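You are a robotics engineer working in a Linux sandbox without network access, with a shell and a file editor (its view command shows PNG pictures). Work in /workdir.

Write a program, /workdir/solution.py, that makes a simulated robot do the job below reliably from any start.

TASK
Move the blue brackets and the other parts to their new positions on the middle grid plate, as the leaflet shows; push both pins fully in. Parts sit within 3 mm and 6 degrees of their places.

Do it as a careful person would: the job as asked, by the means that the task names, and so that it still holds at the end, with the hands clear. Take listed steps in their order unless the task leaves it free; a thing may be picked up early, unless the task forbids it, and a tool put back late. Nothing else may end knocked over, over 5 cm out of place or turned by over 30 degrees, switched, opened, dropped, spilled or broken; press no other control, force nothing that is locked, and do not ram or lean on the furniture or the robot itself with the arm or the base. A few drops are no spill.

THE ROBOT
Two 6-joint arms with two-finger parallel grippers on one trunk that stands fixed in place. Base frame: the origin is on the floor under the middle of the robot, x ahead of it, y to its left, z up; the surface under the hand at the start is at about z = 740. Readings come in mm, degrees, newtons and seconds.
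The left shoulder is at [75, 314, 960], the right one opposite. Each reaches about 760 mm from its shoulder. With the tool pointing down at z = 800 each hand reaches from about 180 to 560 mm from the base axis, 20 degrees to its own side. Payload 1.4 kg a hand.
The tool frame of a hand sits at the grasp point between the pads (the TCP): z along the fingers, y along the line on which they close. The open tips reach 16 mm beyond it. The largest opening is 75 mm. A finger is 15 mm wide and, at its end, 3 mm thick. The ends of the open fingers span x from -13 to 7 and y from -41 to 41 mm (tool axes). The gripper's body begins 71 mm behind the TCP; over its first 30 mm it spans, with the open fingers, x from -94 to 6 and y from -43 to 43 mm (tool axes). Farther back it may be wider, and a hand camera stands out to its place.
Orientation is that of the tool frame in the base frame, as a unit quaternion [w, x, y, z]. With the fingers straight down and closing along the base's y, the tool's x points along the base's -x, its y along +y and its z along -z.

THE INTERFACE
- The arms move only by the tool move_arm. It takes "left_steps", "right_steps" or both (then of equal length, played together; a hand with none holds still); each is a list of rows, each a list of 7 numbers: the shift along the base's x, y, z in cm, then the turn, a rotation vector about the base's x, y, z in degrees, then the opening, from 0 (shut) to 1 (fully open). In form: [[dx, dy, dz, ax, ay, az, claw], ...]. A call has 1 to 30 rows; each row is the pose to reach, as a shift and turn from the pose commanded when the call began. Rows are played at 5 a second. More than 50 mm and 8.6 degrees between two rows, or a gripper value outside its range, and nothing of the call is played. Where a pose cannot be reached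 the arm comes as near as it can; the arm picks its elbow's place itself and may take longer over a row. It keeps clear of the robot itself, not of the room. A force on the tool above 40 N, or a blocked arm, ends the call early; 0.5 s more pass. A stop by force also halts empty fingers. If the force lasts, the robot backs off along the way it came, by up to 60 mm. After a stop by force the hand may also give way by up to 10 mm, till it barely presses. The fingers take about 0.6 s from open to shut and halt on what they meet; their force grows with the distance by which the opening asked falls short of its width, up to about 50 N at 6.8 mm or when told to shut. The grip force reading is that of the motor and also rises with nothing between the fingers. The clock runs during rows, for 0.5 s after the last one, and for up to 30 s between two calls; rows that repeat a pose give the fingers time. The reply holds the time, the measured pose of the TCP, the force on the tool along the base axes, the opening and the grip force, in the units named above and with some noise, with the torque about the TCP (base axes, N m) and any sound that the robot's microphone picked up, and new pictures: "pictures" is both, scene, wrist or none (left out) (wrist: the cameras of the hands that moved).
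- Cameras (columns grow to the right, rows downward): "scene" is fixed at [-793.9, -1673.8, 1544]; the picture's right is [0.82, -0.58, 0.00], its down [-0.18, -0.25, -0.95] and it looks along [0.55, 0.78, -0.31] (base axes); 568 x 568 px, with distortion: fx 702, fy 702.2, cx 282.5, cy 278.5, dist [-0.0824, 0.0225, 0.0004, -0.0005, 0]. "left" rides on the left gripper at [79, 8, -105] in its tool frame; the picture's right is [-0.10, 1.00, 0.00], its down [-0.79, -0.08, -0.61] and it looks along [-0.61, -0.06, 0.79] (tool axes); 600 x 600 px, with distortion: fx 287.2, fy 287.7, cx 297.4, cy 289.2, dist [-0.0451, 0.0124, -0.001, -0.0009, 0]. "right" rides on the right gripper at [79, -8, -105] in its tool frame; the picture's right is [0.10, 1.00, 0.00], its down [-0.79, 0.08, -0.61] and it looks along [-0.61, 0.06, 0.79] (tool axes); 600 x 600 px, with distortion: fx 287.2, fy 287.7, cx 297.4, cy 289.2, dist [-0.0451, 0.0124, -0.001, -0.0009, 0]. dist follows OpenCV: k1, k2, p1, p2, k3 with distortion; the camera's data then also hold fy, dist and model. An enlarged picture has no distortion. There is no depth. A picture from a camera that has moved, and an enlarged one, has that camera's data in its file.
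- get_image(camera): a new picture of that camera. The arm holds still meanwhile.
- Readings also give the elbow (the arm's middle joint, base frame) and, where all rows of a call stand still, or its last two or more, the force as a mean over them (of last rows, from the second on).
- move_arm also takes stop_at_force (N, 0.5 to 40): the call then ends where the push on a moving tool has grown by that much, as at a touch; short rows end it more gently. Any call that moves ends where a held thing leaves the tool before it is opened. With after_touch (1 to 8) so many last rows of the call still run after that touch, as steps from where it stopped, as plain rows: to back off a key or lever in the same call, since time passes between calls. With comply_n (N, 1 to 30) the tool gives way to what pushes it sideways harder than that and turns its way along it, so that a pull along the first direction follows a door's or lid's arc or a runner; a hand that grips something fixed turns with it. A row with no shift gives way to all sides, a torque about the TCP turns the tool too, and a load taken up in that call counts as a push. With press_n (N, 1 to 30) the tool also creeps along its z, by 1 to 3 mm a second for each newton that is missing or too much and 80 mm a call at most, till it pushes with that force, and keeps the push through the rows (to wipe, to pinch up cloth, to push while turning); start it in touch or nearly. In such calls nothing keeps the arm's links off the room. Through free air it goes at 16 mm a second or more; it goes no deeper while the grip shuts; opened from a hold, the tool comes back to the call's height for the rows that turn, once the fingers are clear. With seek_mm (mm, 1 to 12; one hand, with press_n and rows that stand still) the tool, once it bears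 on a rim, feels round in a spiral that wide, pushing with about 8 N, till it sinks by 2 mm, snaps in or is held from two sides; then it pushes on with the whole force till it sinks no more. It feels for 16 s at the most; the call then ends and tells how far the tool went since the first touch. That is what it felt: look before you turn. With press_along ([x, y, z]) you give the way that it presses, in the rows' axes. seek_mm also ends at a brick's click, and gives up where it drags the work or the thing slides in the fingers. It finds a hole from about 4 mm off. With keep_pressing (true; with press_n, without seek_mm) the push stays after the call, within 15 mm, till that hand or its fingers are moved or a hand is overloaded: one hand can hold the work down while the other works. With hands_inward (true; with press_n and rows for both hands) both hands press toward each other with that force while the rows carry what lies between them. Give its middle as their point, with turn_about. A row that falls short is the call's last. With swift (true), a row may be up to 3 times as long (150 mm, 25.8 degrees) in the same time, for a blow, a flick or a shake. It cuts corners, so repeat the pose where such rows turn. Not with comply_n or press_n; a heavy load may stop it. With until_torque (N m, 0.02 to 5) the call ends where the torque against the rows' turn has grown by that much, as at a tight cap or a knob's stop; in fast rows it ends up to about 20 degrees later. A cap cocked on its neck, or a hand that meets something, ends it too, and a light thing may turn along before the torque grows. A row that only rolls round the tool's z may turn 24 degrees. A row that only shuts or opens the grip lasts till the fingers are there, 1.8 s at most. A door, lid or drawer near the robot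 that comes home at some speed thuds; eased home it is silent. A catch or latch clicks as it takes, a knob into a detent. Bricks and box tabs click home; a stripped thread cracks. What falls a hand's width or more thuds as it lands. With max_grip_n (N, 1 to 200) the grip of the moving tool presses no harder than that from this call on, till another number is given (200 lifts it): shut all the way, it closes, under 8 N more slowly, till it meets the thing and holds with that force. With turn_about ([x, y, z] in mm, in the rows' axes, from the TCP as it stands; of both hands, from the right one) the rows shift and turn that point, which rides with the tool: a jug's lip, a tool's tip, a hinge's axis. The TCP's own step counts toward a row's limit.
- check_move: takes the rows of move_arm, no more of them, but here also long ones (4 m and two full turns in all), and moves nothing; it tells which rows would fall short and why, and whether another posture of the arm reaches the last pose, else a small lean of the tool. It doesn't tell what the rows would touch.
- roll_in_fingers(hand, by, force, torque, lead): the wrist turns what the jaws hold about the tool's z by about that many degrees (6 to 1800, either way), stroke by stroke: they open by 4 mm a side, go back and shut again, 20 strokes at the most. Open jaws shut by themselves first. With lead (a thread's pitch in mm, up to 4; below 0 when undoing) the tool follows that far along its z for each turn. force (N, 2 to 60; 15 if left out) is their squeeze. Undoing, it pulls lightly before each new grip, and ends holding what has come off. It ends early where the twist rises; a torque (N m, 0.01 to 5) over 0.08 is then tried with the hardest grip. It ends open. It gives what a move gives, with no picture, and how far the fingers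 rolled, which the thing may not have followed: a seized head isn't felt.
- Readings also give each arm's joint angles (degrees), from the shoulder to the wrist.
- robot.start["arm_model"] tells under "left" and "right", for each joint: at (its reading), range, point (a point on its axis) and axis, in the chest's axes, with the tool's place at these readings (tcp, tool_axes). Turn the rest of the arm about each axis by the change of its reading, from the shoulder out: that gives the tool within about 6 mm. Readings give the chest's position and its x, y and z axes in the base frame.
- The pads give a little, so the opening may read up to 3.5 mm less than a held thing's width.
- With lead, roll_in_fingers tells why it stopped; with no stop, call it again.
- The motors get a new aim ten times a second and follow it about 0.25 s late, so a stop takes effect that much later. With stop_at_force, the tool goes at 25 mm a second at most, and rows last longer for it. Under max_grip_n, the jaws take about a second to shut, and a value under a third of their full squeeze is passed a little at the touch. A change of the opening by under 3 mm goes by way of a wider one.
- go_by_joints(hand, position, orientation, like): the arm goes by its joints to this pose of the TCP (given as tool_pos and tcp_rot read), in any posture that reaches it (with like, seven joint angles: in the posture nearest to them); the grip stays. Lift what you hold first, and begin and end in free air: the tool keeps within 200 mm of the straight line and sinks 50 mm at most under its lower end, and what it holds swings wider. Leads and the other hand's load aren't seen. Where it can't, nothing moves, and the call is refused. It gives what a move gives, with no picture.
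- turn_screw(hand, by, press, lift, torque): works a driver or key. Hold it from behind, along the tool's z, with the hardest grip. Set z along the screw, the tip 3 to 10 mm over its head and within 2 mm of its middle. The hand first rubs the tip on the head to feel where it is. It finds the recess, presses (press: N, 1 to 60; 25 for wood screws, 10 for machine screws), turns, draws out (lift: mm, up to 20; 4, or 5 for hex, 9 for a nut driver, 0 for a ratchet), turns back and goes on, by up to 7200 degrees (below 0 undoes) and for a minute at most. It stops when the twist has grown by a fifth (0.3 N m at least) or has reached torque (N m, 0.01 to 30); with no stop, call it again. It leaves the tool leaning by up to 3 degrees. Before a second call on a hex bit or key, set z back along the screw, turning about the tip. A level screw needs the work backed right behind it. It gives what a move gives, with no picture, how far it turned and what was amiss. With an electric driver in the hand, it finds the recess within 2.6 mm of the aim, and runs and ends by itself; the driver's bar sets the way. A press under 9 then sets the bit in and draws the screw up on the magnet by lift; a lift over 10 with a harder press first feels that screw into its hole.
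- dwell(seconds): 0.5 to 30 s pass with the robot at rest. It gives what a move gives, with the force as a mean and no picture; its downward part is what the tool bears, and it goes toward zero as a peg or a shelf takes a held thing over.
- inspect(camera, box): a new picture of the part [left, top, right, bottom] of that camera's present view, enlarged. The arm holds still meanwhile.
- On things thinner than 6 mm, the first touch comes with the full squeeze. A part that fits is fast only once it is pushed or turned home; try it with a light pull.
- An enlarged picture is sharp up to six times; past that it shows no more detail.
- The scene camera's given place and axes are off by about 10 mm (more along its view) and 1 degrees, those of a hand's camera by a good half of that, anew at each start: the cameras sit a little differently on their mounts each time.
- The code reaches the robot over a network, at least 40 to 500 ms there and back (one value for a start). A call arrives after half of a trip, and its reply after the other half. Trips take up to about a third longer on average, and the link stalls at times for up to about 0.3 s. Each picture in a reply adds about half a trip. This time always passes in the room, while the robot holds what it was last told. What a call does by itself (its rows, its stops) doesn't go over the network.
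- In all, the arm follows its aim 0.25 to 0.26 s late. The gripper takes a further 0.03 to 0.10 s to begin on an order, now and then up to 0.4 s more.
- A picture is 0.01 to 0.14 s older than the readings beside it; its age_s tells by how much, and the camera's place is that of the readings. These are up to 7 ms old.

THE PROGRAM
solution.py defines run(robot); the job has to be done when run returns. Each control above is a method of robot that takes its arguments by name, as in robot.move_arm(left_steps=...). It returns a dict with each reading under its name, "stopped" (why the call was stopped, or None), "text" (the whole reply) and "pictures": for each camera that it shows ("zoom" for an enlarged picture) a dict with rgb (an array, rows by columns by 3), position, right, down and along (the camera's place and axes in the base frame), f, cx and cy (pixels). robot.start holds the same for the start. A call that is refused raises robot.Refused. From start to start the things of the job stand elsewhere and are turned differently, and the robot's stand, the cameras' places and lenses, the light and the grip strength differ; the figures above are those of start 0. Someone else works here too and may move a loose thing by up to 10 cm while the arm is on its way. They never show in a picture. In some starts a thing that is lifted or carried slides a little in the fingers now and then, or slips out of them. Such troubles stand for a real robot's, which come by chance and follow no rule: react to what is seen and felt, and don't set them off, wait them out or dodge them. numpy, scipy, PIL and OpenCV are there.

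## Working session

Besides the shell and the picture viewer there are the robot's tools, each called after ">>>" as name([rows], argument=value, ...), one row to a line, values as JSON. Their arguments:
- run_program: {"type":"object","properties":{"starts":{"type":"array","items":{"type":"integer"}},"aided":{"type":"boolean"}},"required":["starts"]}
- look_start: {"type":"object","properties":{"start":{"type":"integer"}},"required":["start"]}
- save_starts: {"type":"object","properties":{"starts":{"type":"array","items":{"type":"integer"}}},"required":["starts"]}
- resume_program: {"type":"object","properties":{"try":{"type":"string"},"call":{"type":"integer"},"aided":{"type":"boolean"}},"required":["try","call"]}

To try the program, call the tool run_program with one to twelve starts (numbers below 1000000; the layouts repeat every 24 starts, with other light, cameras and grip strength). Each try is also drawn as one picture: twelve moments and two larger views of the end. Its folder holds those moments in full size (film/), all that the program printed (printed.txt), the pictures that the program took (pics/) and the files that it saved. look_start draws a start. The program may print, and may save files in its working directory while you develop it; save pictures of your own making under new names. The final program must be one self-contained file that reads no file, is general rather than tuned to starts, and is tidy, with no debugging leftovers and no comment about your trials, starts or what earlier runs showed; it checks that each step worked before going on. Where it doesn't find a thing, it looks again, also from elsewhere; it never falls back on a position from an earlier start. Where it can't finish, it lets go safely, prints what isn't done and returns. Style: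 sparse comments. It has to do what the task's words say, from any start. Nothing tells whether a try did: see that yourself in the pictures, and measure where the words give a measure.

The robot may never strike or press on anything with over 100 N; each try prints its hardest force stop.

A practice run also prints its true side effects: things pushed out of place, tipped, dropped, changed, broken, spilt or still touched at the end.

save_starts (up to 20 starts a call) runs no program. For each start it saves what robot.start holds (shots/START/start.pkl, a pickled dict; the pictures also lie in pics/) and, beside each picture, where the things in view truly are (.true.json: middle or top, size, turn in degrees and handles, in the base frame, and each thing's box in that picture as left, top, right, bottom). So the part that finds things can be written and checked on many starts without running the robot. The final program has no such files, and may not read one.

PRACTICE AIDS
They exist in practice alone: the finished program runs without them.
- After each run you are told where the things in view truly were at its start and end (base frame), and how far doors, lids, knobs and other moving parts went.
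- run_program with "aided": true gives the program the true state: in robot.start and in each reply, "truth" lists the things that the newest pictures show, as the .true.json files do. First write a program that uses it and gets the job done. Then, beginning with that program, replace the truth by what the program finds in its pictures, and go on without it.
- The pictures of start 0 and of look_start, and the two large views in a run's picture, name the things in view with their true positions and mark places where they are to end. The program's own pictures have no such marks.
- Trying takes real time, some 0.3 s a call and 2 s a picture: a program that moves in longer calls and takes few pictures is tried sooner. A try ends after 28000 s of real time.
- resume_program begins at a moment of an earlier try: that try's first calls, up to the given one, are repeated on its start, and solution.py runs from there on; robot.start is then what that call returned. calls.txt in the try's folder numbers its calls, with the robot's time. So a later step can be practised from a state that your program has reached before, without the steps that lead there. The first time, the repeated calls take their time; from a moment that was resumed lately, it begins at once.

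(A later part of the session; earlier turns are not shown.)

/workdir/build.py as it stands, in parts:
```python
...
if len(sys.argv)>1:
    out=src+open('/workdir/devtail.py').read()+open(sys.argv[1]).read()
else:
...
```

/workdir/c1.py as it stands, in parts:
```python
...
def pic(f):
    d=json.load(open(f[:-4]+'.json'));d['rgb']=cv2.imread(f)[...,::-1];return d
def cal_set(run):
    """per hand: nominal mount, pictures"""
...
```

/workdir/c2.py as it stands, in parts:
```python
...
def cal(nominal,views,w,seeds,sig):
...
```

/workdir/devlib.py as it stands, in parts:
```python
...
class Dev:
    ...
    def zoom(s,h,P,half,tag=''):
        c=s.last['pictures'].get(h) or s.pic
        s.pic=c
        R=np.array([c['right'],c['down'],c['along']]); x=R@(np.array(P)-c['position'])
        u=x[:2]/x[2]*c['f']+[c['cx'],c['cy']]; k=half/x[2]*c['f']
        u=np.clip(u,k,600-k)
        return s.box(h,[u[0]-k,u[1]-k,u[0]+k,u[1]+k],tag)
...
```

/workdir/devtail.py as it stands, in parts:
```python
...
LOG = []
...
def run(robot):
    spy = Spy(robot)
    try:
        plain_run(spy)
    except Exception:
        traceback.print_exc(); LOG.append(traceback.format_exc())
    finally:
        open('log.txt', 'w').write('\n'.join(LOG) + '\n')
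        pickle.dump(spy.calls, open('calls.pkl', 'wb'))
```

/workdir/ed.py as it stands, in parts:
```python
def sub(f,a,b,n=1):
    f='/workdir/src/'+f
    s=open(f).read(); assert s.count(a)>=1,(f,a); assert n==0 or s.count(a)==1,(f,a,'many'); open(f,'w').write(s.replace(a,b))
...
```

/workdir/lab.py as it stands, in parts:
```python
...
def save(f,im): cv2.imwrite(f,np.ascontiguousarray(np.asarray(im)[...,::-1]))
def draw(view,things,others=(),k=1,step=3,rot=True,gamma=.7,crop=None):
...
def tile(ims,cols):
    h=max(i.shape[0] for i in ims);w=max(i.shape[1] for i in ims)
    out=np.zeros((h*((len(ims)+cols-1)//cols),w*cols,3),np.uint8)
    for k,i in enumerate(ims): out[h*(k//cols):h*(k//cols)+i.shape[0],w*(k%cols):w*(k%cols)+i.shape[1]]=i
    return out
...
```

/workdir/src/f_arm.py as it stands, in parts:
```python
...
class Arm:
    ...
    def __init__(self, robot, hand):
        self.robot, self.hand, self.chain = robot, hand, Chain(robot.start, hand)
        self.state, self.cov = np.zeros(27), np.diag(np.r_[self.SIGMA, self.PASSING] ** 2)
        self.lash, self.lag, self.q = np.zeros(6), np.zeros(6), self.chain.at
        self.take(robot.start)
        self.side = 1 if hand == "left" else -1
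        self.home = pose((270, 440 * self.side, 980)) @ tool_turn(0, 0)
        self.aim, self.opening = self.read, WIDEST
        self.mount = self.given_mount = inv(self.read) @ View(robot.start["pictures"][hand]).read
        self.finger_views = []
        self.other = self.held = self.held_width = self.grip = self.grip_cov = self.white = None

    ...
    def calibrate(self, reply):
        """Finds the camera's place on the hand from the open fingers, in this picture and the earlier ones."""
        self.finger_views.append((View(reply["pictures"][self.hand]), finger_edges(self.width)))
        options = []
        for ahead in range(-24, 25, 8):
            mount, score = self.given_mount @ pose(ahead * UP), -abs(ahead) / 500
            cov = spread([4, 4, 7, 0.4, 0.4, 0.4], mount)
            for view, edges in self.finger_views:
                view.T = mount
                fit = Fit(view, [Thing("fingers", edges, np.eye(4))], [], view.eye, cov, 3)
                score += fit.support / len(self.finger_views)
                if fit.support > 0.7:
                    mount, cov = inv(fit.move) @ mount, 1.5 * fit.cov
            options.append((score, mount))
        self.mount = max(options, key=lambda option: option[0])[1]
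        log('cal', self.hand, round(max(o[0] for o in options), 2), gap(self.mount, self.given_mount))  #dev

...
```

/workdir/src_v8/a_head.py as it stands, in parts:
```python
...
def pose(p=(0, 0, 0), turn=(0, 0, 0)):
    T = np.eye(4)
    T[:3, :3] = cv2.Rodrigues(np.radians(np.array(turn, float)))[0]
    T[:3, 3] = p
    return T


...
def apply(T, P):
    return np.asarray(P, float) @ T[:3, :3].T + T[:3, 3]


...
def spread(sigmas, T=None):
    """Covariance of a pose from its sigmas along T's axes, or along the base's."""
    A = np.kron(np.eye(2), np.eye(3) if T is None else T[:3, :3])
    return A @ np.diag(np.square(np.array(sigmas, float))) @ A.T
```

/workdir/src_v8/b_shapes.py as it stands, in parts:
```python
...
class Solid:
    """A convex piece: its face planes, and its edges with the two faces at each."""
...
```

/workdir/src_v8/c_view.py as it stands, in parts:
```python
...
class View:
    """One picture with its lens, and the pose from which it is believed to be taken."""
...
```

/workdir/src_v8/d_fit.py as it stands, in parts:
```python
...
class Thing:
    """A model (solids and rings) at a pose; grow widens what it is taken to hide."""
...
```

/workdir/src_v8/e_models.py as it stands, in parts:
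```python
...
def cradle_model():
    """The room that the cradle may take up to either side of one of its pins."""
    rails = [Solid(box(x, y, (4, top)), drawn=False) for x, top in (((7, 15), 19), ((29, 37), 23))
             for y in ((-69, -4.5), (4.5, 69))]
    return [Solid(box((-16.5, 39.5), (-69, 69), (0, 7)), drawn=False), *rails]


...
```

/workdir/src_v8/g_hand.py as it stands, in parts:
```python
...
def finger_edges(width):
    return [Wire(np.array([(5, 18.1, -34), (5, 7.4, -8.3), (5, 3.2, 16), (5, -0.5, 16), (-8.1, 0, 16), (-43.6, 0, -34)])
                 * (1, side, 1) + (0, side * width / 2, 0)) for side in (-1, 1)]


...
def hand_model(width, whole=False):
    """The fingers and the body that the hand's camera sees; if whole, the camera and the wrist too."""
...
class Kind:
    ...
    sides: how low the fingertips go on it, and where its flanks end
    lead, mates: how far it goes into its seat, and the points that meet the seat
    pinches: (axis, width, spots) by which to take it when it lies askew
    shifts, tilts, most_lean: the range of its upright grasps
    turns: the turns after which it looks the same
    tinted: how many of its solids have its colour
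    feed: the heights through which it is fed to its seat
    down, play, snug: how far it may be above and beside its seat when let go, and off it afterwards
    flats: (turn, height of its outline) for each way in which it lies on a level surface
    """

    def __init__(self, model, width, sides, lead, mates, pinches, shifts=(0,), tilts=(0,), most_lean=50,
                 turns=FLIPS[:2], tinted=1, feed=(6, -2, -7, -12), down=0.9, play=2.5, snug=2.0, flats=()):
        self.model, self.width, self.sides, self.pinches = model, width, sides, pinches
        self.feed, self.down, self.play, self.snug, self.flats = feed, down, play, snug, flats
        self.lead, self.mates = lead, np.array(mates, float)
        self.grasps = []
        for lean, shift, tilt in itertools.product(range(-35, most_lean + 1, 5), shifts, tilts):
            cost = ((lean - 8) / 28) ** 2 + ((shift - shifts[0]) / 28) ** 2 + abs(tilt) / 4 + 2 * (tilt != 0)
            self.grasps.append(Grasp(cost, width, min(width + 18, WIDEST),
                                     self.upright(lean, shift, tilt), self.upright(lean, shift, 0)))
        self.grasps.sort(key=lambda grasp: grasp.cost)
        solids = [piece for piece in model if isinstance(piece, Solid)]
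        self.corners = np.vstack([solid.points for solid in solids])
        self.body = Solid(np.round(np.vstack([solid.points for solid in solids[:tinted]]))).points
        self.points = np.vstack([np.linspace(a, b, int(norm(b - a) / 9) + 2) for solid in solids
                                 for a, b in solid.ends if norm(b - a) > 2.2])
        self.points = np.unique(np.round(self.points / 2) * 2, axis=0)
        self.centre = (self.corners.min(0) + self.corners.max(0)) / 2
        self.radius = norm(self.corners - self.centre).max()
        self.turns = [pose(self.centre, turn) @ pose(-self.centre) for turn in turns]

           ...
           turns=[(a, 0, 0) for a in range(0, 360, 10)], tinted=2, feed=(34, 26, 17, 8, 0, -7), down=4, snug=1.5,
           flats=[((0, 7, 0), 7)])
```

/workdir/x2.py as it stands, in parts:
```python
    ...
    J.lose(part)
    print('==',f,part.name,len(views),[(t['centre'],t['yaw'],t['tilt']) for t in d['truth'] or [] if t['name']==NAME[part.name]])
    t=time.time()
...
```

>>> resume_program(try="031_start196", call=171, aided=true)

```text
start 196: the program ran to its end; ended at 582 s after 58 calls; force stops 0; side effects: fx pin0 is still touched; picture: runs/032_start196/film.png
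truly, at the start (base frame, mm): fork bracket middle [485.0, 270.0, 774.0], turned -90.0 degrees; fork bracket middle [510.0, -165.0, 774.0], turned 0.0 degrees; fork bracket middle [610.0, 345.0, 774.0], turned 0.0 degrees; riser middle [635.0, -240.0, 765.0], turned -90.0 degrees; riser middle [610.0, 245.0, 765.0], turned 0.0 degrees; rest pillar middle [485.0, -265.0, 768.0], turned -90.0 degrees; rest pillar middle [535.0, -265.0, 768.0], turned -90.0 degrees; test strip middle [513.0, 480.0, 755.0], turned -18.0 degrees; drilled link middle [476.0, -362.0, 753.0], turned 1.0 degrees; clevis pin middle [355.0, 475.0, 764.0], turned -65.0 degrees; clevis pin middle [375.0, 432.0, 764.0], turned -65.0 degrees; pin cradle middle [366.0, 454.0, 751.0], turned -65.0 degrees; strip rest middle [513.0, 480.0, 746.0], turned -18.0 degrees
truly, at the end (base frame, mm): fork bracket middle [546.0, -10.0, 794.0], turned -90.0 degrees; fork bracket middle [510.0, -165.0, 774.0], turned 0.0 degrees; fork bracket middle [545.0, 140.0, 794.0], turned -89.0 degrees; riser middle [545.0, 140.0, 765.0], turned 90.0 degrees; riser middle [545.0, -10.0, 765.0], turned -90.0 degrees; rest pillar middle [485.0, -265.0, 768.0], turned -90.0 degrees; rest pillar middle [535.0, -265.0, 768.0], turned -90.0 degrees; test strip middle [513.0, 480.0, 755.0], turned -18.0 degrees; drilled link middle [545.0, 64.0, 802.0], turned 90.0 degrees; clevis pin middle [481.0, 143.0, 803.0], turned -89.0 degrees; clevis pin middle [543.0, -10.0, 801.0], turned -91.0 degrees; pin cradle middle [374.0, 463.0, 751.0], turned -51.0 degrees; leaflet middle [847.0, 27.0, 873.0], turned -73.0 degrees
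 [329.5, 473.9, 788.7] [0.2, -0.4, -1.7] 14.5 [([354.0, 477.0, 783.0], -70.0, 109), ([374.0, 463.0, 751.0], -51.0, 0)]
11 [0. 0. 1.] 0.0 [329.6, 473.5, 798.7] [0.0, -0.7, -1.3] 14.5 [([354.0, 477.0, 793.0], -70.0, 109), ([374.0, 463.0, 751.0], -51.0, 0)]
12 [0. 0. 2.] 0.0 [328.9, 472.7, 808.5] [0.2, 0.1, -1.3] 14.5 [([353.0, 476.0, 803.0], -70.0, 109), ([374.0, 463.0, 751.0], -51.0, 0)]
13 [ 0.3 -0.2  2. ] 0.0 [332.8, 471.8, 809.9] [-1.6, -0.9, 0.7] 14.5 [([357.0, 476.0, 805.0], -71.0, 110), ([374.0, 463.0, 751.0], -51.0, 0)]
14 [ 1.1 -0.8  2. ] 0.0 [339.6, 465.7, 809.7] [-1.7, -0.8, -0.2] 14.5 [([364.0, 469.0, 805.0], -72.0, 109), ([374.0, 463.0, 751.0], -51.0, 0)]
15 [ 2.3 -1.8  2.1] 0.0 [352.4, 455.4, 810.6] [-2.9, -1.6, 0.5] 14.5 [([377.0, 459.0, 806.0], -73.0, 109), ([374.0, 463.0, 751.0], -51.0, 0)]
16 [ 3.9 -3.3  2.2] 0.0 [368.2, 440.8, 811.4] [-3.9, -1.5, -0.1] 14.5 [([393.0, 444.0, 806.0], -75.0, 108), ([374.0, 463.0, 751.0], -51.0, 0)]
17 [ 5.7 -5.4  2.2] 0.0 [386.4, 420.4, 812.5] [-3.3, -1.0, -0.5] 14.5 [([411.0, 422.0, 807.0], -77.0, 106), ([374.0, 463.0, 751.0], -51.0, 0)]
18 [ 7.6 -7.9  2.3] 0.0 [406.0, 394.8, 812.7] [-1.4, -0.4, 0.1] 14.5 [([430.0, 397.0, 807.0], -79.0, 105), ([374.0, 463.0, 751.0], -51.0, 0)]
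19 [  9.4 -10.8   2.4] 0.0 [424.0, 365.4, 813.2] [-3.3, -0.2, 0.2] 14.5 [([449.0, 366.0, 807.0], -81.0, 103), ([374.0, 463.0, 751.0], -51.0, 0)]
20 [ 10.9 -14.2   2.4] 0.0 [438.7, 332.1, 813.4] [-3.3, 0.0, 0.9] 14.5 [([463.0, 333.0, 807.0], -83.0, 101), ([374.0, 463.0, 751.0], -51.0, 0)]
21 [ 12.  -17.7   2.4] 0.0 [450.2, 297.9, 814.1] [-3.8, 0.4, 0.8] 14.5 [([374.0, 463.0, 751.0], -51.0, 0)]
22 [ 12.8 -21.2   2.5] 0.0 [457.7, 262.1, 814.3] [-3.4, -0.8, 0.0] 14.5 [([374.0, 463.0, 751.0], -51.0, 0)]
23 [ 13.1 -24.5   2.5] 0.0 [461.2, 228.5, 814.5] [-3.6, 0.1, 0.2] 14.5 [([374.0, 463.0, 751.0], -51.0, 0)]
24 [ 13.2 -27.5   2.5] 0.0 [462.4, 198.7, 814.3] [-3.7, 0.0, -0.2] 14.5 [([374.0, 463.0, 751.0], -51.0, 0)]
25 [ 13.  -30.    2.5] 0.0 [460.9, 173.9, 814.2] [-4.6, 0.8, 1.4] 14.5 [([374.0, 463.0, 751.0], -51.0, 0)]
26 [ 12.8 -31.8   2.5] 0.0 [459.0, 155.9, 814.5] [-4.2, 0.4, 0.2] 14.5 [([374.0, 463.0, 751.0], -51.0, 0)]
27 [ 12.6 -32.9   2.4] 0.0 [457.1, 144.7, 814.7] [-3.2, 1.1, -0.4] 14.5 [([374.0, 463.0, 751.0], -51.0, 0)]
28 [ 12.6 -33.3   2.4] 0.0 [456.5, 141.8, 814.8] [-0.1, 0.5, 0.2] 14.5 [([374.0, 463.0, 751.0], -51.0, 0)]
29 [ 12.6 -33.3   2.4] 0.0 [456.5, 141.8, 814.8] [-0.6, 0.9, 0.0] 14.5 [([374.0, 463.0, 751.0], -51.0, 0)]
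```

```bash
cd /workdir && head -10 runs/032_start196/printed.txt | cut -c1-170; python3 - <<'E'
import cv2,numpy as np
ims=[cv2.resize(cv2.imread(f'/workdir/runs/032_start196/z{k:02d}.png'),(500,500),interpolation=cv2.INTER_AREA) for k in (1,2,3,4,5,7)]
ims=[(255*(i/255)**.7).astype(np.uint8) for i in ims]
cv2.imwrite('/workdir/o.png',np.vstack([np.hstack(ims[:3]),np.hstack(ims[3:])]))
E
```

```text
1 [-0.3  0.3 -1.8] 0.4533333333333333 [330.0, 472.9, 778.6] [0.6, 0.4, 1.4] 34.2 [([355.0, 476.0, 764.0], -68.0, 108), ([366.0, 454.0, 751.0], -65.0, 0)]
2 [-0.  -0.  -1.1] 0.4533333333333333 [330.4, 472.6, 769.2] [-1.1, -0.2, 5.7] 34.2 [([355.0, 476.0, 764.0], -68.0, 108), ([366.0, 454.0, 751.0], -65.0, 0)]
3 [0. 0. 0.] 0.0 [330.3, 474.9, 768.9] [-0.3, -0.4, 5.4] 14.5 [([355.0, 478.0, 764.0], -71.0, 110), ([374.0, 463.0, 751.0], -51.0, 0)]
4 [0.  0.  0.4] 0.0 [329.5, 474.4, 770.5] [1.8, 1.1, -1.9] 14.5 [([354.0, 477.0, 765.0], -71.0, 110), ([374.0, 463.0, 751.0], -51.0, 0)]
5 [0.  0.  0.7] 0.0 [328.7, 474.2, 773.3] [0.6, -0.6, -1.9] 14.5 [([354.0, 477.0, 768.0], -70.0, 109), ([374.0, 463.0, 751.0], -51.0, 0)]
6 [0.  0.  1.1] 0.0 [329.5, 474.1, 777.1] [0.1, 0.3, -2.2] 14.5 [([354.0, 477.0, 771.0], -70.0, 109), ([374.0, 463.0, 751.0], -51.0, 0)]
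7 [0.  0.  1.5] 0.0 [328.8, 473.6, 780.7] [1.1, 0.4, -2.2] 14.5 [([353.0, 477.0, 775.0], -70.0, 109), ([374.0, 463.0, 751.0], -51.0, 0)]
8 [0.  0.  1.8] 0.0 [329.1, 473.4, 784.6] [0.5, -0.7, -1.4] 14.5 [([353.0, 477.0, 779.0], -70.0, 109), ([374.0, 463.0, 751.0], -51.0, 0)]
9 [0.  0.  2.2] 0.0 [329.6, 473.8, 788.6] [-0.1, 0.5, -3.0] 14.5 [([354.0, 477.0, 783.0], -70.0, 109), ([374.0, 463.0, 751.0], -51.0, 0)]
10 [0.  0.  2.2] 0.0 [329.5, 473.9, 788.7] [0.2, -0.4, -1.7] 14.5 [([354.0, 477.0, 783.0], -70.0, 109), ([374.0, 463.0, 751.0], -51.0, 0)]
```

View /workdir/o.png

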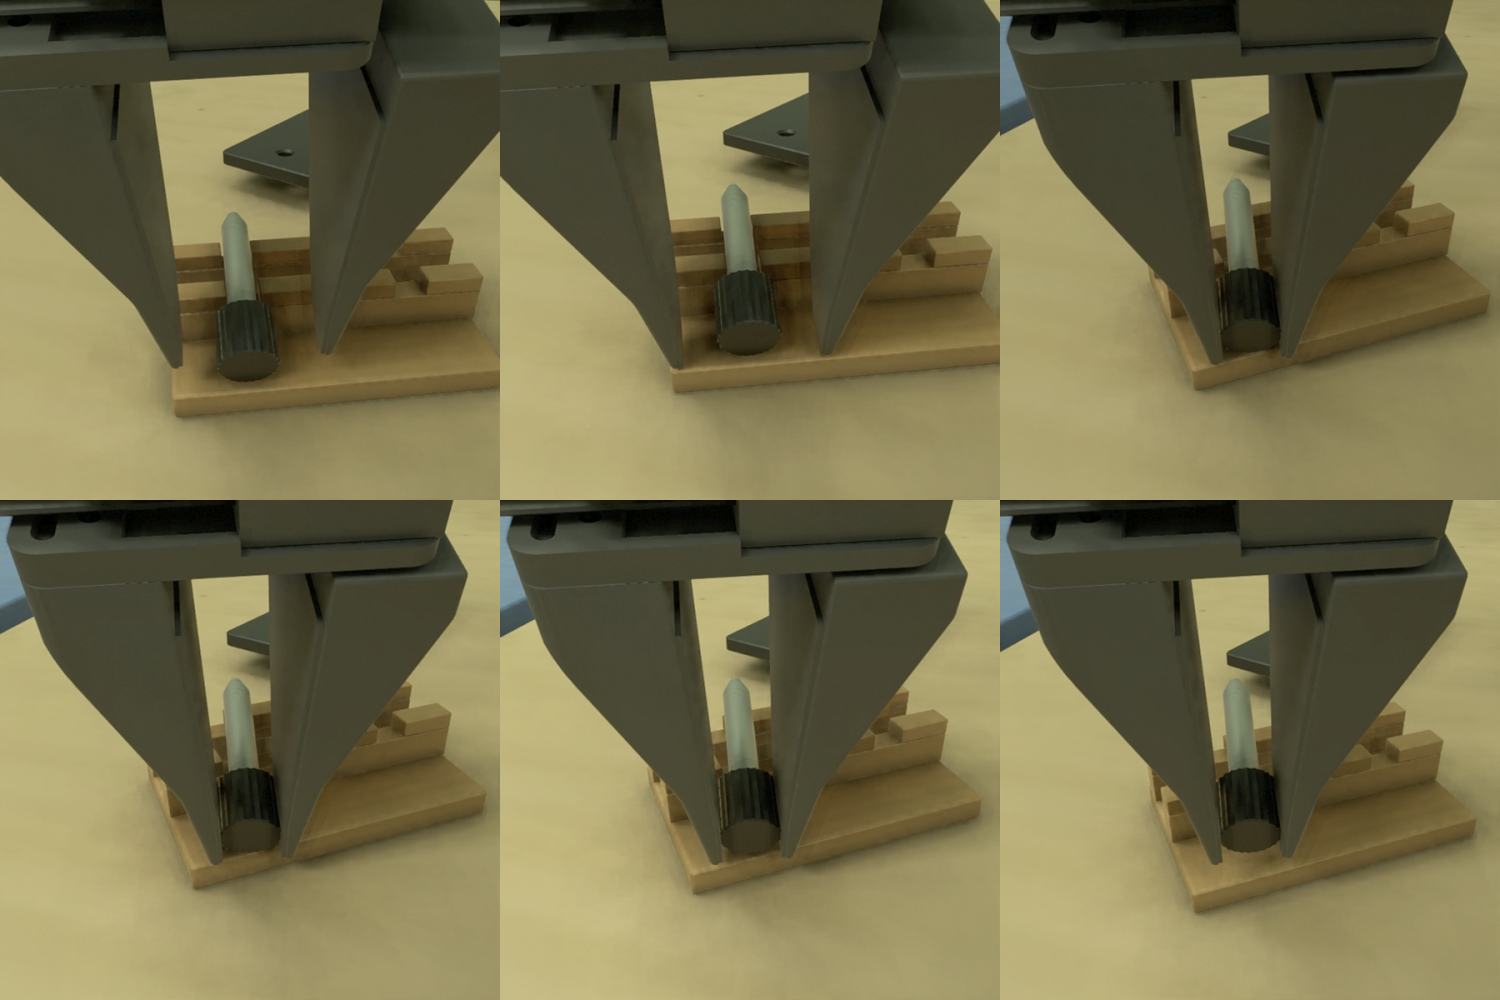

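```bash
cd /workdir && cp dev_v8.py.txt solution.py && ls runs/032_start196/pics | grep zoom.png | head -3; cat > c6.py <<'E'
exec(open('c2.py').read().split("if __name__=='__main__':\n    seen")[0])
m,fs,w=cal_set('runs/031_start196')['left']
o=cal(m,[View(pic(f)) for f in fs],w,[(0,0,0)],[4,4,7,.4,.4,.4]);mount=o[0][1];print(o[0][2])
Z=sorted(glob.glob('runs/032_start196/pics/*zoom.png'))[-29:];W=sorted(glob.glob('runs/032_start196/pics/*left.png'))[-29:]
g=[g for g in PIN.grasps if abs(apply(g.taking,PAD)[2]-1.0)<.3 and g.taking[0,2]>-.01][0];print('lean',np.degrees(np.arcsin(g.taking[0,2])),apply(g.taking,PAD))
ims=[]
for k,w in((0,34.2),(1,34.2),(2,14.5),(7,14.5)):
    v,vw=View(pic(Z[k])),View(pic(W[k]));v.T=mount@inv(vw.read)@v.read
    hand=Thing('hand',hand_model(round(w)),np.eye(4),1.)
    T=pose((0,0,10*(k==0)))@inv(g.taking)
    for _ in range(2):
        fit=Fit(v,[Thing('pin',PIN.model,T)],[hand],T[:3,3],spread([3,3,3,0,3,3],T),3);T=fit.move@T
    tips=apply(inv(T),[(5,-w/2,16),(-8.2,-w/2,16),(5,w/2,16)])
    print(k,round(fit.support,2),'pad',apply(inv(T),PAD),'tips in pin frame',tips.ravel(),'sd',np.sqrt(np.diag(fit.cov))[:3])
    im=draw(v,[Thing('pin',PIN.model,T),Thing('f',finger_edges(w),np.eye(4))],[],step=8);ims.append(cv2.resize(im,(700,700)))
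save('o.png',tile(ims[1:3],2))
E
python3 c6.py
```

```text
211_zoom.png
213_zoom.png
215_zoom.png
[np.float64(0.903954802259887), np.float64(0.9774011299435028), np.float64(0.9661016949152542)]
lean 7.016709298534876e-15 [-12.5   0.    1. ]
0 0.99 pad [-9.49 -0.99 10.93] tips in pin frame [-15.9  -18.15   5.    -2.7  -18.03   4.85 -16.21  16.05   5.  ] sd [0.36 0.05 0.53]
1 0.99 pad [-12.11  -0.51   1.98] tips in pin frame [-18.53 -17.67  -3.93  -5.34 -17.55  -4.1  -18.84  16.53  -3.93] sd [0.38 0.05 0.5 ]
2 0.97 pad [-12.21  -0.13   1.34] tips in pin frame [-18.95  -7.47  -4.28  -5.77  -7.29  -5.04 -19.14   7.03  -4.27] sd [0.44 0.1  0.56]
7 0.99 pad [-12.57  -0.12   1.84] tips in pin frame [-19.35  -7.45  -3.74  -6.18  -7.29  -4.58 -19.52   7.05  -3.73] sd [0.4  0.1  0.53]
```

View /workdir/o.png

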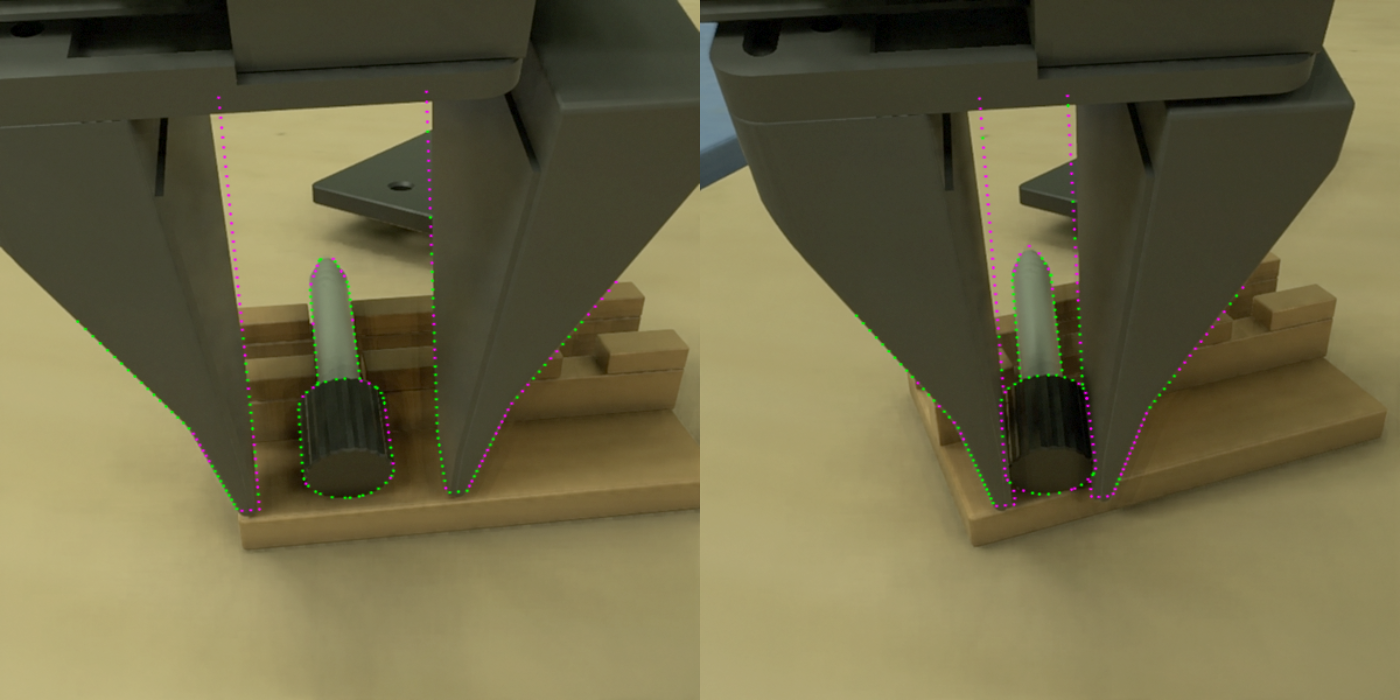

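```bash
cd /workdir && python3 - <<'E'
from ed import *
sub('g_hand.py','''down=0.9, play=2.5, snug=2.0, flats=()):''','''down=0.9, play=2.5, snug=2.0, flats=(), berth=18):''')
sub('g_hand.py','min(width + 18, WIDEST),\n','min(width + berth, WIDEST),\n')
sub('g_hand.py','''           flats=[((0, 7, 0), 7)])''','''           flats=[((0, 7, 0), 7)], berth=11)''')
sub('g_hand.py','''    flats: (turn, height of its outline) for each way in which it lies on a level surface
''','''    flats: (turn, height of its outline) for each way in which it lies on a level surface
    berth: how much wider than the part the fingers open
''')
sub('e_models.py','''    rails = [Solid(box(x, y, (4, top)), drawn=False) for x, top in (((7, 15), 19), ((29, 37), 23))
             for y in ((-69, -4.5), (4.5, 69))]
    return [Solid(box((-16.5, 39.5), (-69, 69), (0, 7)), drawn=False), *rails]''','''    rails = [Solid(box(x, y, (4, 23)), drawn=False) for x in ((7, 15), (29, 37)) for y in ((-69, -4.5), (4.5, 69))]
    return [Solid(box((-17.5, 39.5), (-69, 69), (0, 8)), drawn=False), *rails]''')
E
for s in 46 192 193 194 195 196 197 198 199 200 201 202; do d=runs/031_start$s; echo $s $(ls $d | wc -l) $(ls $d/pics 2>/dev/null| wc -l) first $(ls -lrt --time-style=+%T $d | sed -n 2p | awk '{print $6}') last $(ls -lt --time-style=+%T $d | sed -n 2p | awk '{print $6}'); done; wc -c runs/031_start{195,197,200}/printed.txt; free -m; df -h /workdir /tmp | cat; du -sh runs
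```

```text
46 155 340 first 00:00:00 last 06:08:57
192 140 320 first 00:00:00 last 06:07:25
193 154 338 first 00:00:00 last 06:10:55
194 152 334 first 00:00:00 last 06:08:49
195 15 38 first 05:35:38 last 05:38:10
196 147 324 first 00:00:00 last 06:07:52
197 14 28 first 05:36:06 last 05:38:21
198 140 310 first 00:00:00 last 06:07:48
199 171 384 first 00:00:00 last 06:13:14
200 12 26 first 05:36:29 last 05:38:08
201 141 348 first 00:00:00 last 06:08:42
202 143 316 first 00:00:00 last 06:08:03
0 runs/031_start195/printed.txt
0 runs/031_start197/printed.txt
0 runs/031_start200/printed.txt
0 total
               total        used        free      shared  buff/cache   available
Mem:            3984         384        3473          13         390        3599
Swap:              0           0           0
Filesystem      Size  Used Avail Use% Mounted on
/dev/vda        252G   20G   62G  25% /
/dev/vda        252G   20G   62G  25% /
19G	runs
```

```bash
cd /workdir && python3 - <<'E'
from ed import *
sub('f_arm.py','self.finger_views = []','self.finger_pictures = []')
sub('f_arm.py','''        self.finger_views.append((View(reply["pictures"][self.hand]), finger_edges(self.width)))
        options = []
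''','''        self.finger_pictures.append((reply["pictures"][self.hand], self.width))
        views, options = [(View(picture), finger_edges(width)) for picture, width in self.finger_pictures], []
''')
sub('f_arm.py','for view, edges in self.finger_views:','for view, edges in views:')
sub('f_arm.py','len(self.finger_views)','len(views)')
s=open('devtail.py').read()
s=s.replace("        open('log.txt', 'w')","        import resource; LOG.append(f'peak MB {resource.getrusage(0).ru_maxrss // 1024}')\n        open('log.txt', 'w')")
open('devtail.py','w').write(s)
E
python3 build.py opt0.py; rm -f runs/0[01]*/k*.pkl runs/02*/k*.pkl; du -sh runs
```

```text
2016 lines
13G	runs
```

>>> run_program(starts=[195,197,200,203,204,205,206,207,208,209,220], aided=false)

```text
start 195: the program ran to its end; ended at 844 s after 268 calls; force stops 0; side effects: none; picture: runs/033_start195/film.png
truly, at the start (base frame, mm): fork bracket middle [485.0, 270.0, 774.0], turned -90.0 degrees; fork bracket middle [510.0, -165.0, 774.0], turned 0.0 degrees; fork bracket middle [610.0, 345.0, 774.0], turned 0.0 degrees; riser middle [635.0, -240.0, 765.0], turned -90.0 degrees; riser middle [610.0, 245.0, 765.0], turned 0.0 degrees; rest pillar middle [485.0, -265.0, 768.0], turned -90.0 degrees; rest pillar middle [535.0, -265.0, 768.0], turned -90.0 degrees; test strip middle [572.0, 494.0, 755.0], turned 4.0 degrees; drilled link middle [467.0, -405.0, 753.0], turned -11.0 degrees; clevis pin middle [445.0, 495.0, 764.0], turned -77.0 degrees; clevis pin middle [455.0, 448.0, 764.0], turned -77.0 degrees; pin cradle middle [451.0, 472.0, 751.0], turned -77.0 degrees; strip rest middle [572.0, 494.0, 746.0], turned 4.0 degrees
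truly, at the end (base frame, mm): fork bracket middle [546.0, 140.0, 794.0], turned -90.0 degrees; fork bracket middle [546.0, -10.0, 794.0], turned 90.0 degrees; fork bracket middle [470.0, -85.0, 774.0], turned 0.0 degrees; riser middle [545.0, 140.0, 765.0], turned -90.0 degrees; riser middle [545.0, -10.0, 765.0], turned -90.0 degrees; rest pillar middle [445.0, 115.0, 768.0], turned -45.0 degrees; rest pillar middle [445.0, 15.0, 768.0], turned -45.0 degrees; test strip middle [445.0, 65.0, 781.0], turned -90.0 degrees; drilled link middle [545.0, 65.0, 802.0], turned 90.0 degrees; clevis pin middle [542.0, 140.0, 801.0], turned -90.0 degrees; clevis pin middle [542.0, -10.0, 801.0], turned -90.0 degrees; pin cradle middle [452.0, 471.0, 751.0], turned -77.0 degrees; strip rest middle [572.0, 494.0, 746.0], turned 4.0 degrees
All parts are in place and both pins are home.

start 197: the program ran to its end; ended at 766 s after 269 calls; force stops 0; side effects: none; picture: runs/033_start197/film.png
truly, at the start (base frame, mm): fork bracket middle [485.0, 270.0, 774.0], turned -90.0 degrees; fork bracket middle [510.0, -165.0, 774.0], turned 0.0 degrees; fork bracket middle [610.0, 345.0, 774.0], turned 0.0 degrees; riser middle [635.0, -240.0, 765.0], turned -90.0 degrees; riser middle [610.0, 245.0, 765.0], turned 0.0 degrees; rest pillar middle [485.0, -265.0, 768.0], turned -90.0 degrees; rest pillar middle [535.0, -265.0, 768.0], turned -90.0 degrees; test strip middle [653.0, 469.0, 755.0], turned -34.0 degrees; drilled link middle [441.0, -402.0, 753.0], turned -25.0 degrees; clevis pin middle [450.0, 505.0, 764.0], turned -103.0 degrees; clevis pin middle [439.0, 458.0, 764.0], turned -103.0 degrees; pin cradle middle [446.0, 481.0, 751.0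], turned -103.0 degrees
truly, at the end (base frame, mm): fork bracket middle [546.0, -10.0, 794.0], turned -90.0 degrees; fork bracket middle [470.0, -85.0, 774.0], turned 0.0 degrees; fork bracket middle [546.0, 140.0, 794.0], turned -90.0 degrees; riser middle [545.0, 140.0, 765.0], turned -90.0 degrees; riser middle [545.0, -10.0, 765.0], turned -90.0 degrees; rest pillar middle [445.0, 115.0, 768.0], turned -45.0 degrees; rest pillar middle [445.0, 15.0, 768.0], turned -60.0 degrees; test strip middle [445.0, 65.0, 781.0], turned -90.0 degrees; drilled link middle [545.0, 65.0, 802.0], turned 90.0 degrees; clevis pin middle [542.0, 140.0, 801.0], turned -90.0 degrees; clevis pin middle [542.0, -10.0, 801.0], turned -90.0 degrees; pin cradle middle [446.0, 481.0, 751.0], turned -105.0 degrees; strip rest middle [653.0, 469.0, 746.0], turned -34.0 degrees
All parts are in place and both pins are home.

start 200: the program ran to its end; ended at 695 s after 258 calls; force stops 0; side effects: none; picture: runs/033_start200/film.png
truly, at the start (base frame, mm): fork bracket middle [485.0, 270.0, 774.0], turned -90.0 degrees; fork bracket middle [510.0, -165.0, 774.0], turned 0.0 degrees; fork bracket middle [610.0, 345.0, 774.0], turned 0.0 degrees; riser middle [635.0, -240.0, 765.0], turned -90.0 degrees; riser middle [610.0, 245.0, 765.0], turned 0.0 degrees; rest pillar middle [485.0, -265.0, 768.0], turned -90.0 degrees; rest pillar middle [535.0, -265.0, 768.0], turned -90.0 degrees; test strip middle [499.0, 451.0, 755.0], turned 18.0 degrees; drilled link middle [466.0, -365.0, 753.0], turned 28.0 degrees; clevis pin middle [387.0, 356.0, 764.0], turned -62.0 degrees; clevis pin middle [409.0, 313.0, 764.0], turned -62.0 degrees; strip rest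 middle [499.0, 451.0, 746.0], turned 18.0 degrees; pin cradle middle [399.0, 335.0, 751.0], turned -62.0 degrees
truly, at the end (base frame, mm): fork bracket middle [546.0, 140.0, 794.0], turned -90.0 degrees; fork bracket middle [470.0, -85.0, 774.0], turned 0.0 degrees; fork bracket middle [546.0, -10.0, 794.0], turned -90.0 degrees; riser middle [545.0, 140.0, 765.0], turned 90.0 degrees; riser middle [545.0, -10.0, 765.0], turned -90.0 degrees; rest pillar middle [445.0, 115.0, 768.0], turned -45.0 degrees; rest pillar middle [445.0, 15.0, 768.0], turned -60.0 degrees; test strip middle [445.0, 65.0, 781.0], turned -90.0 degrees; drilled link middle [545.0, 65.0, 802.0], turned 90.0 degrees; clevis pin middle [542.0, -10.0, 801.0], turned -90.0 degrees; clevis pin middle [542.0, 140.0, 801.0], turned -90.0 degrees; pin cradle middle [399.0, 336.0, 751.0], turned -62.0 degrees; strip rest middle [499.0, 451.0, 746.0], turned 18.0 degrees
Leaving out one view, since the right hand can't reach there.
All parts are in place and both pins are home.

start 203: the program ran to its end; ended at 692 s after 252 calls; force stops 0; side effects: none; picture: runs/033_start203/film.png
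truly, at the start (base frame, mm): fork bracket middle [485.0, 270.0, 774.0], turned -90.0 degrees; fork bracket middle [510.0, -165.0, 774.0], turned 0.0 degrees; fork bracket middle [610.0, 345.0, 774.0], turned 0.0 degrees; riser middle [635.0, -240.0, 765.0], turned -90.0 degrees; riser middle [610.0, 245.0, 765.0], turned 0.0 degrees; rest pillar middle [485.0, -265.0, 768.0], turned -90.0 degrees; rest pillar middle [535.0, -265.0, 768.0], turned -90.0 degrees; test strip middle [672.0, 468.0, 755.0], turned -9.0 degrees; drilled link middle [481.0, -411.0, 753.0], turned -16.0 degrees; clevis pin middle [461.0, 476.0, 764.0], turned -82.0 degrees; clevis pin middle [468.0, 429.0, 764.0], turned -82.0 degrees; pin cradle middle [466.0, 453.0, 751.0], turned -82.0 degrees
truly, at the end (base frame, mm): fork bracket middle [546.0, 140.0, 794.0], turned -90.0 degrees; fork bracket middle [546.0, -10.0, 794.0], turned 90.0 degrees; fork bracket middle [470.0, -85.0, 774.0], turned 0.0 degrees; riser middle [545.0, 140.0, 765.0], turned 90.0 degrees; riser middle [545.0, -10.0, 765.0], turned -90.0 degrees; rest pillar middle [445.0, 115.0, 768.0], turned -45.0 degrees; rest pillar middle [445.0, 15.0, 768.0], turned -45.0 degrees; test strip middle [445.0, 65.0, 781.0], turned -90.0 degrees; drilled link middle [545.0, 65.0, 802.0], turned 90.0 degrees; clevis pin middle [542.0, -10.0, 801.0], turned -90.0 degrees; clevis pin middle [542.0, 140.0, 801.0], turned -91.0 degrees; pin cradle middle [467.0, 453.0, 751.0], turned -81.0 degrees
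All parts are in place and both pins are home.

start 204: the program ran to its end; ended at 779 s after 278 calls; force stops 0; side effects: none; picture: runs/033_start204/film.png
truly, at the start (base frame, mm): fork bracket middle [485.0, 270.0, 774.0], turned -90.0 degrees; fork bracket middle [510.0, -165.0, 774.0], turned 0.0 degrees; fork bracket middle [610.0, 345.0, 774.0], turned 0.0 degrees; riser middle [635.0, -240.0, 765.0], turned -90.0 degrees; riser middle [610.0, 245.0, 765.0], turned 0.0 degrees; rest pillar middle [485.0, -265.0, 768.0], turned -90.0 degrees; rest pillar middle [535.0, -265.0, 768.0], turned -90.0 degrees; test strip middle [612.0, 460.0, 755.0], turned -33.0 degrees; drilled link middle [489.0, -381.0, 753.0], turned 29.0 degrees; clevis pin middle [429.0, 443.0, 764.0], turned -95.0 degrees; clevis pin middle [425.0, 395.0, 764.0], turned -95.0 degrees; pin cradle middle [429.0, 419.0, 751.0], turned -95.0 degrees; strip rest middle [612.0, 460.0, 746.0], turned -33.0 degrees
truly, at the end (base frame, mm): fork bracket middle [546.0, -10.0, 794.0], turned 90.0 degrees; fork bracket middle [470.0, -85.0, 774.0], turned 0.0 degrees; fork bracket middle [546.0, 140.0, 794.0], turned -90.0 degrees; riser middle [545.0, 140.0, 765.0], turned -90.0 degrees; riser middle [545.0, -10.0, 765.0], turned -90.0 degrees; rest pillar middle [445.0, 115.0, 768.0], turned -45.0 degrees; rest pillar middle [445.0, 15.0, 768.0], turned -45.0 degrees; test strip middle [445.0, 65.0, 781.0], turned -90.0 degrees; drilled link middle [545.0, 65.0, 802.0], turned 90.0 degrees; clevis pin middle [543.0, 140.0, 801.0], turned -90.0 degrees; clevis pin middle [542.0, -10.0, 801.0], turned -90.0 degrees; pin cradle middle [429.0, 418.0, 751.0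], turned -94.0 degrees; strip rest middle [612.0, 460.0, 746.0], turned -33.0 degrees
Looking again, since the second bracket slipped out of the fingers.
All parts are in place and both pins are home.

start 205: the program ran to its end; ended at 1142 s after 343 calls; force stops 0; side effects: none; picture: runs/033_start205/film.png
truly, at the start (base frame, mm): fork bracket middle [485.0, 270.0, 774.0], turned -90.0 degrees; fork bracket middle [510.0, -165.0, 774.0], turned 0.0 degrees; fork bracket middle [610.0, 345.0, 774.0], turned 0.0 degrees; riser middle [635.0, -240.0, 765.0], turned -90.0 degrees; riser middle [610.0, 245.0, 765.0], turned 0.0 degrees; rest pillar middle [485.0, -265.0, 768.0], turned -90.0 degrees; rest pillar middle [535.0, -265.0, 768.0], turned -90.0 degrees; test strip middle [607.0, 446.0, 755.0], turned 25.0 degrees; drilled link middle [573.0, -357.0, 753.0], turned 11.0 degrees; clevis pin middle [388.0, 352.0, 764.0], turned -96.0 degrees; clevis pin middle [384.0, 304.0, 764.0], turned -96.0 degrees; pin cradle middle [387.0, 328.0, 751.0], turned -96.0 degrees; strip rest middle [607.0, 446.0, 746.0], turned 25.0 degrees
truly, at the end (base frame, mm): fork bracket middle [546.0, 140.0, 794.0], turned -90.0 degrees; fork bracket middle [546.0, -10.0, 794.0], turned 90.0 degrees; fork bracket middle [470.0, -85.0, 774.0], turned 0.0 degrees; riser middle [545.0, 140.0, 765.0], turned 90.0 degrees; riser middle [545.0, -10.0, 765.0], turned -90.0 degrees; rest pillar middle [445.0, 115.0, 768.0], turned -19.0 degrees; rest pillar middle [445.0, 15.0, 768.0], turned -60.0 degrees; test strip middle [445.0, 64.0, 781.0], turned -90.0 degrees; drilled link middle [545.0, 65.0, 802.0], turned 90.0 degrees; clevis pin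 middle [542.0, -10.0, 801.0], turned -91.0 degrees; clevis pin middle [543.0, 140.0, 801.0], turned -90.0 degrees; pin cradle middle [388.0, 328.0, 751.0], turned -96.0 degrees; strip rest middle [607.0, 446.0, 746.0], turned 25.0 degrees
Looking again, since the red riser slipped out of the fingers.
Looking again, since the first pillar slipped out of the fingers.
All parts are in place and both pins are home.

start 206: the program ran to its end; ended at 752 s after 262 calls; force stops 0; side effects: none; picture: runs/033_start206/film.png
truly, at the start (base frame, mm): fork bracket middle [485.0, 270.0, 774.0], turned -90.0 degrees; fork bracket middle [510.0, -165.0, 774.0], turned 0.0 degrees; fork bracket middle [610.0, 345.0, 774.0], turned 0.0 degrees; riser middle [635.0, -240.0, 765.0], turned -90.0 degrees; riser middle [610.0, 245.0, 765.0], turned 0.0 degrees; rest pillar middle [485.0, -265.0, 768.0], turned -90.0 degrees; rest pillar middle [535.0, -265.0, 768.0], turned -90.0 degrees; test strip middle [651.0, 467.0, 755.0], turned -20.0 degrees; drilled link middle [530.0, -385.0, 753.0], turned 20.0 degrees; clevis pin middle [384.0, 489.0, 764.0], turned -121.0 degrees; clevis pin middle [360.0, 448.0, 764.0], turned -121.0 degrees; pin cradle middle [373.0, 467.0, 751.0], turned -121.0 degrees; strip rest middle [651.0, 467.0, 746.0], turned -20.0 degrees
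truly, at the end (base frame, mm): fork bracket middle [546.0, 140.0, 794.0], turned -90.0 degrees; fork bracket middle [546.0, -10.0, 794.0], turned 90.0 degrees; fork bracket middle [470.0, -85.0, 774.0], turned 0.0 degrees; riser middle [545.0, 140.0, 765.0], turned 90.0 degrees; riser middle [545.0, -10.0, 765.0], turned -90.0 degrees; rest pillar middle [445.0, 115.0, 768.0], turned -45.0 degrees; rest pillar middle [445.0, 15.0, 768.0], turned -45.0 degrees; test strip middle [445.0, 65.0, 781.0], turned -90.0 degrees; drilled link middle [545.0, 65.0, 802.0], turned 90.0 degrees; clevis pin middle [543.0, 140.0, 801.0], turned -90.0 degrees; clevis pin middle [542.0, -10.0, 801.0], turned -90.0 degrees; pin cradle middle [372.0, 465.0, 751.0], turned -120.0 degrees; strip rest middle [651.0, 467.0, 746.0], turned -20.0 degrees
All parts are in place and both pins are home.

start 207: the program ran to its end; ended at 775 s after 263 calls; force stops 0; side effects: none; picture: runs/033_start207/film.png
truly, at the start (base frame, mm): fork bracket middle [485.0, 270.0, 774.0], turned -90.0 degrees; fork bracket middle [510.0, -165.0, 774.0], turned 0.0 degrees; fork bracket middle [610.0, 345.0, 774.0], turned 0.0 degrees; riser middle [635.0, -240.0, 765.0], turned -90.0 degrees; riser middle [610.0, 245.0, 765.0], turned 0.0 degrees; rest pillar middle [485.0, -265.0, 768.0], turned -90.0 degrees; rest pillar middle [535.0, -265.0, 768.0], turned -90.0 degrees; test strip middle [676.0, 441.0, 755.0], turned -10.0 degrees; drilled link middle [495.0, -353.0, 753.0], turned -16.0 degrees; clevis pin middle [510.0, 484.0, 764.0], turned -100.0 degrees; clevis pin middle [502.0, 436.0, 764.0], turned -100.0 degrees; pin cradle middle [508.0, 460.0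, 751.0], turned -100.0 degrees
truly, at the end (base frame, mm): fork bracket middle [546.0, 140.0, 794.0], turned -90.0 degrees; fork bracket middle [546.0, -10.0, 794.0], turned 90.0 degrees; fork bracket middle [470.0, -85.0, 774.0], turned 0.0 degrees; riser middle [545.0, 140.0, 765.0], turned -90.0 degrees; riser middle [545.0, -10.0, 765.0], turned -90.0 degrees; rest pillar middle [445.0, 115.0, 768.0], turned -45.0 degrees; rest pillar middle [445.0, 15.0, 768.0], turned -60.0 degrees; test strip middle [445.0, 64.0, 781.0], turned -90.0 degrees; drilled link middle [545.0, 65.0, 802.0], turned 90.0 degrees; clevis pin middle [543.0, 140.0, 801.0], turned -90.0 degrees; clevis pin middle [542.0, -10.0, 801.0], turned -90.0 degrees; pin cradle middle [508.0, 459.0, 751.0], turned -100.0 degrees
Looking again, since the strip slipped out of the fingers.
All parts are in place and both pins are home.

start 208: the program ran to its end; ended at 676 s after 258 calls; force stops 0; side effects: none; picture: runs/033_start208/film.png
truly, at the start (base frame, mm): fork bracket middle [485.0, 270.0, 774.0], turned -90.0 degrees; fork bracket middle [510.0, -165.0, 774.0], turned 0.0 degrees; fork bracket middle [610.0, 345.0, 774.0], turned 0.0 degrees; riser middle [635.0, -240.0, 765.0], turned -90.0 degrees; riser middle [610.0, 245.0, 765.0], turned 0.0 degrees; rest pillar middle [485.0, -265.0, 768.0], turned -90.0 degrees; rest pillar middle [535.0, -265.0, 768.0], turned -90.0 degrees; test strip middle [637.0, 423.0, 755.0], turned -6.0 degrees; drilled link middle [507.0, -363.0, 753.0], turned -24.0 degrees; clevis pin middle [432.0, 493.0, 764.0], turned -64.0 degrees; clevis pin middle [453.0, 450.0, 764.0], turned -64.0 degrees; pin cradle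 middle [444.0, 472.0, 751.0], turned -64.0 degrees
truly, at the end (base frame, mm): fork bracket middle [546.0, 140.0, 794.0], turned -90.0 degrees; fork bracket middle [546.0, -10.0, 794.0], turned 90.0 degrees; fork bracket middle [470.0, -85.0, 774.0], turned 0.0 degrees; riser middle [545.0, 140.0, 765.0], turned -90.0 degrees; riser middle [545.0, -10.0, 765.0], turned -90.0 degrees; rest pillar middle [445.0, 115.0, 768.0], turned -45.0 degrees; rest pillar middle [445.0, 15.0, 768.0], turned -45.0 degrees; test strip middle [446.0, 65.0, 781.0], turned -90.0 degrees; drilled link middle [545.0, 65.0, 802.0], turned 90.0 degrees; clevis pin middle [542.0, -10.0, 801.0], turned -90.0 degrees; clevis pin middle [542.0, 140.0, 801.0], turned -90.0 degrees; pin cradle middle [444.0, 472.0, 751.0], turned -64.0 degrees
All parts are in place and both pins are home.

start 209: the program ran to its end; ended at 716 s after 269 calls; force stops 0; side effects: none; picture: runs/033_start209/film.png
truly, at the start (base frame, mm): fork bracket middle [485.0, 270.0, 774.0], turned -90.0 degrees; fork bracket middle [510.0, -165.0, 774.0], turned 0.0 degrees; fork bracket middle [610.0, 345.0, 774.0], turned 0.0 degrees; riser middle [635.0, -240.0, 765.0], turned -90.0 degrees; riser middle [610.0, 245.0, 765.0], turned 0.0 degrees; rest pillar middle [485.0, -265.0, 768.0], turned -90.0 degrees; rest pillar middle [535.0, -265.0, 768.0], turned -90.0 degrees; test strip middle [592.0, 480.0, 755.0], turned -26.0 degrees; drilled link middle [483.0, -365.0, 753.0], turned 7.0 degrees; clevis pin middle [380.0, 397.0, 764.0], turned -106.0 degrees; clevis pin middle [367.0, 351.0, 764.0], turned -106.0 degrees; pin cradle middle [375.0, 374.0, 751.0], turned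 -106.0 degrees; strip rest middle [592.0, 480.0, 746.0], turned -26.0 degrees
truly, at the end (base frame, mm): fork bracket middle [546.0, 140.0, 794.0], turned -90.0 degrees; fork bracket middle [546.0, -10.0, 794.0], turned 90.0 degrees; fork bracket middle [470.0, -85.0, 774.0], turned 0.0 degrees; riser middle [545.0, 140.0, 765.0], turned -90.0 degrees; riser middle [545.0, -10.0, 765.0], turned -90.0 degrees; rest pillar middle [445.0, 115.0, 768.0], turned -45.0 degrees; rest pillar middle [445.0, 15.0, 768.0], turned -60.0 degrees; test strip middle [445.0, 64.0, 781.0], turned -90.0 degrees; drilled link middle [545.0, 64.0, 802.0], turned 90.0 degrees; clevis pin middle [542.0, -10.0, 801.0], turned -90.0 degrees; clevis pin middle [543.0, 140.0, 801.0], turned -90.0 degrees; pin cradle middle [382.0, 373.0, 751.0], turned -98.0 degrees; strip rest middle [592.0, 480.0, 746.0], turned -26.0 degrees
Looking again, since the first pin doesn't seem to sit in its place.
All parts are in place and both pins are home.

start 220: the program ran to its end; ended at 782 s after 279 calls; force stops 0; side effects: none; picture: runs/033_start220/film.png
truly, at the start (base frame, mm): fork bracket middle [485.0, 270.0, 774.0], turned -90.0 degrees; fork bracket middle [510.0, -165.0, 774.0], turned 0.0 degrees; fork bracket middle [610.0, 345.0, 774.0], turned 0.0 degrees; riser middle [635.0, -240.0, 765.0], turned -90.0 degrees; riser middle [610.0, 245.0, 765.0], turned 0.0 degrees; rest pillar middle [485.0, -265.0, 768.0], turned -90.0 degrees; rest pillar middle [535.0, -265.0, 768.0], turned -90.0 degrees; test strip middle [513.0, 480.0, 755.0], turned -18.0 degrees; drilled link middle [476.0, -362.0, 753.0], turned 1.0 degrees; clevis pin middle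 [355.0, 475.0, 764.0], turned -65.0 degrees; clevis pin middle [375.0, 432.0, 764.0], turned -65.0 degrees; pin cradle middle [366.0, 454.0, 751.0], turned -65.0 degrees; strip rest middle [513.0, 480.0, 746.0], turned -18.0 degrees
truly, at the end (base frame, mm): fork bracket middle [546.0, -10.0, 794.0], turned -90.0 degrees; fork bracket middle [470.0, -85.0, 774.0], turned 0.0 degrees; fork bracket middle [546.0, 140.0, 794.0], turned -90.0 degrees; riser middle [545.0, 140.0, 765.0], turned 90.0 degrees; riser middle [545.0, -10.0, 765.0], turned -90.0 degrees; rest pillar middle [445.0, 115.0, 768.0], turned -45.0 degrees; rest pillar middle [445.0, 15.0, 768.0], turned -46.0 degrees; test strip middle [445.0, 65.0, 781.0], turned -90.0 degrees; drilled link middle [545.0, 65.0, 802.0], turned 90.0 degrees; clevis pin middle [543.0, 140.0, 801.0], turned -90.0 degrees; clevis pin middle [542.0, -10.0, 801.0], turned -90.0 degrees; pin cradle middle [377.0, 460.0, 751.0], turned -53.0 degrees; strip rest middle [513.0, 480.0, 746.0], turned -18.0 degrees
Looking again, since the link slipped out of the fingers.
All parts are in place and both pins are home.
```

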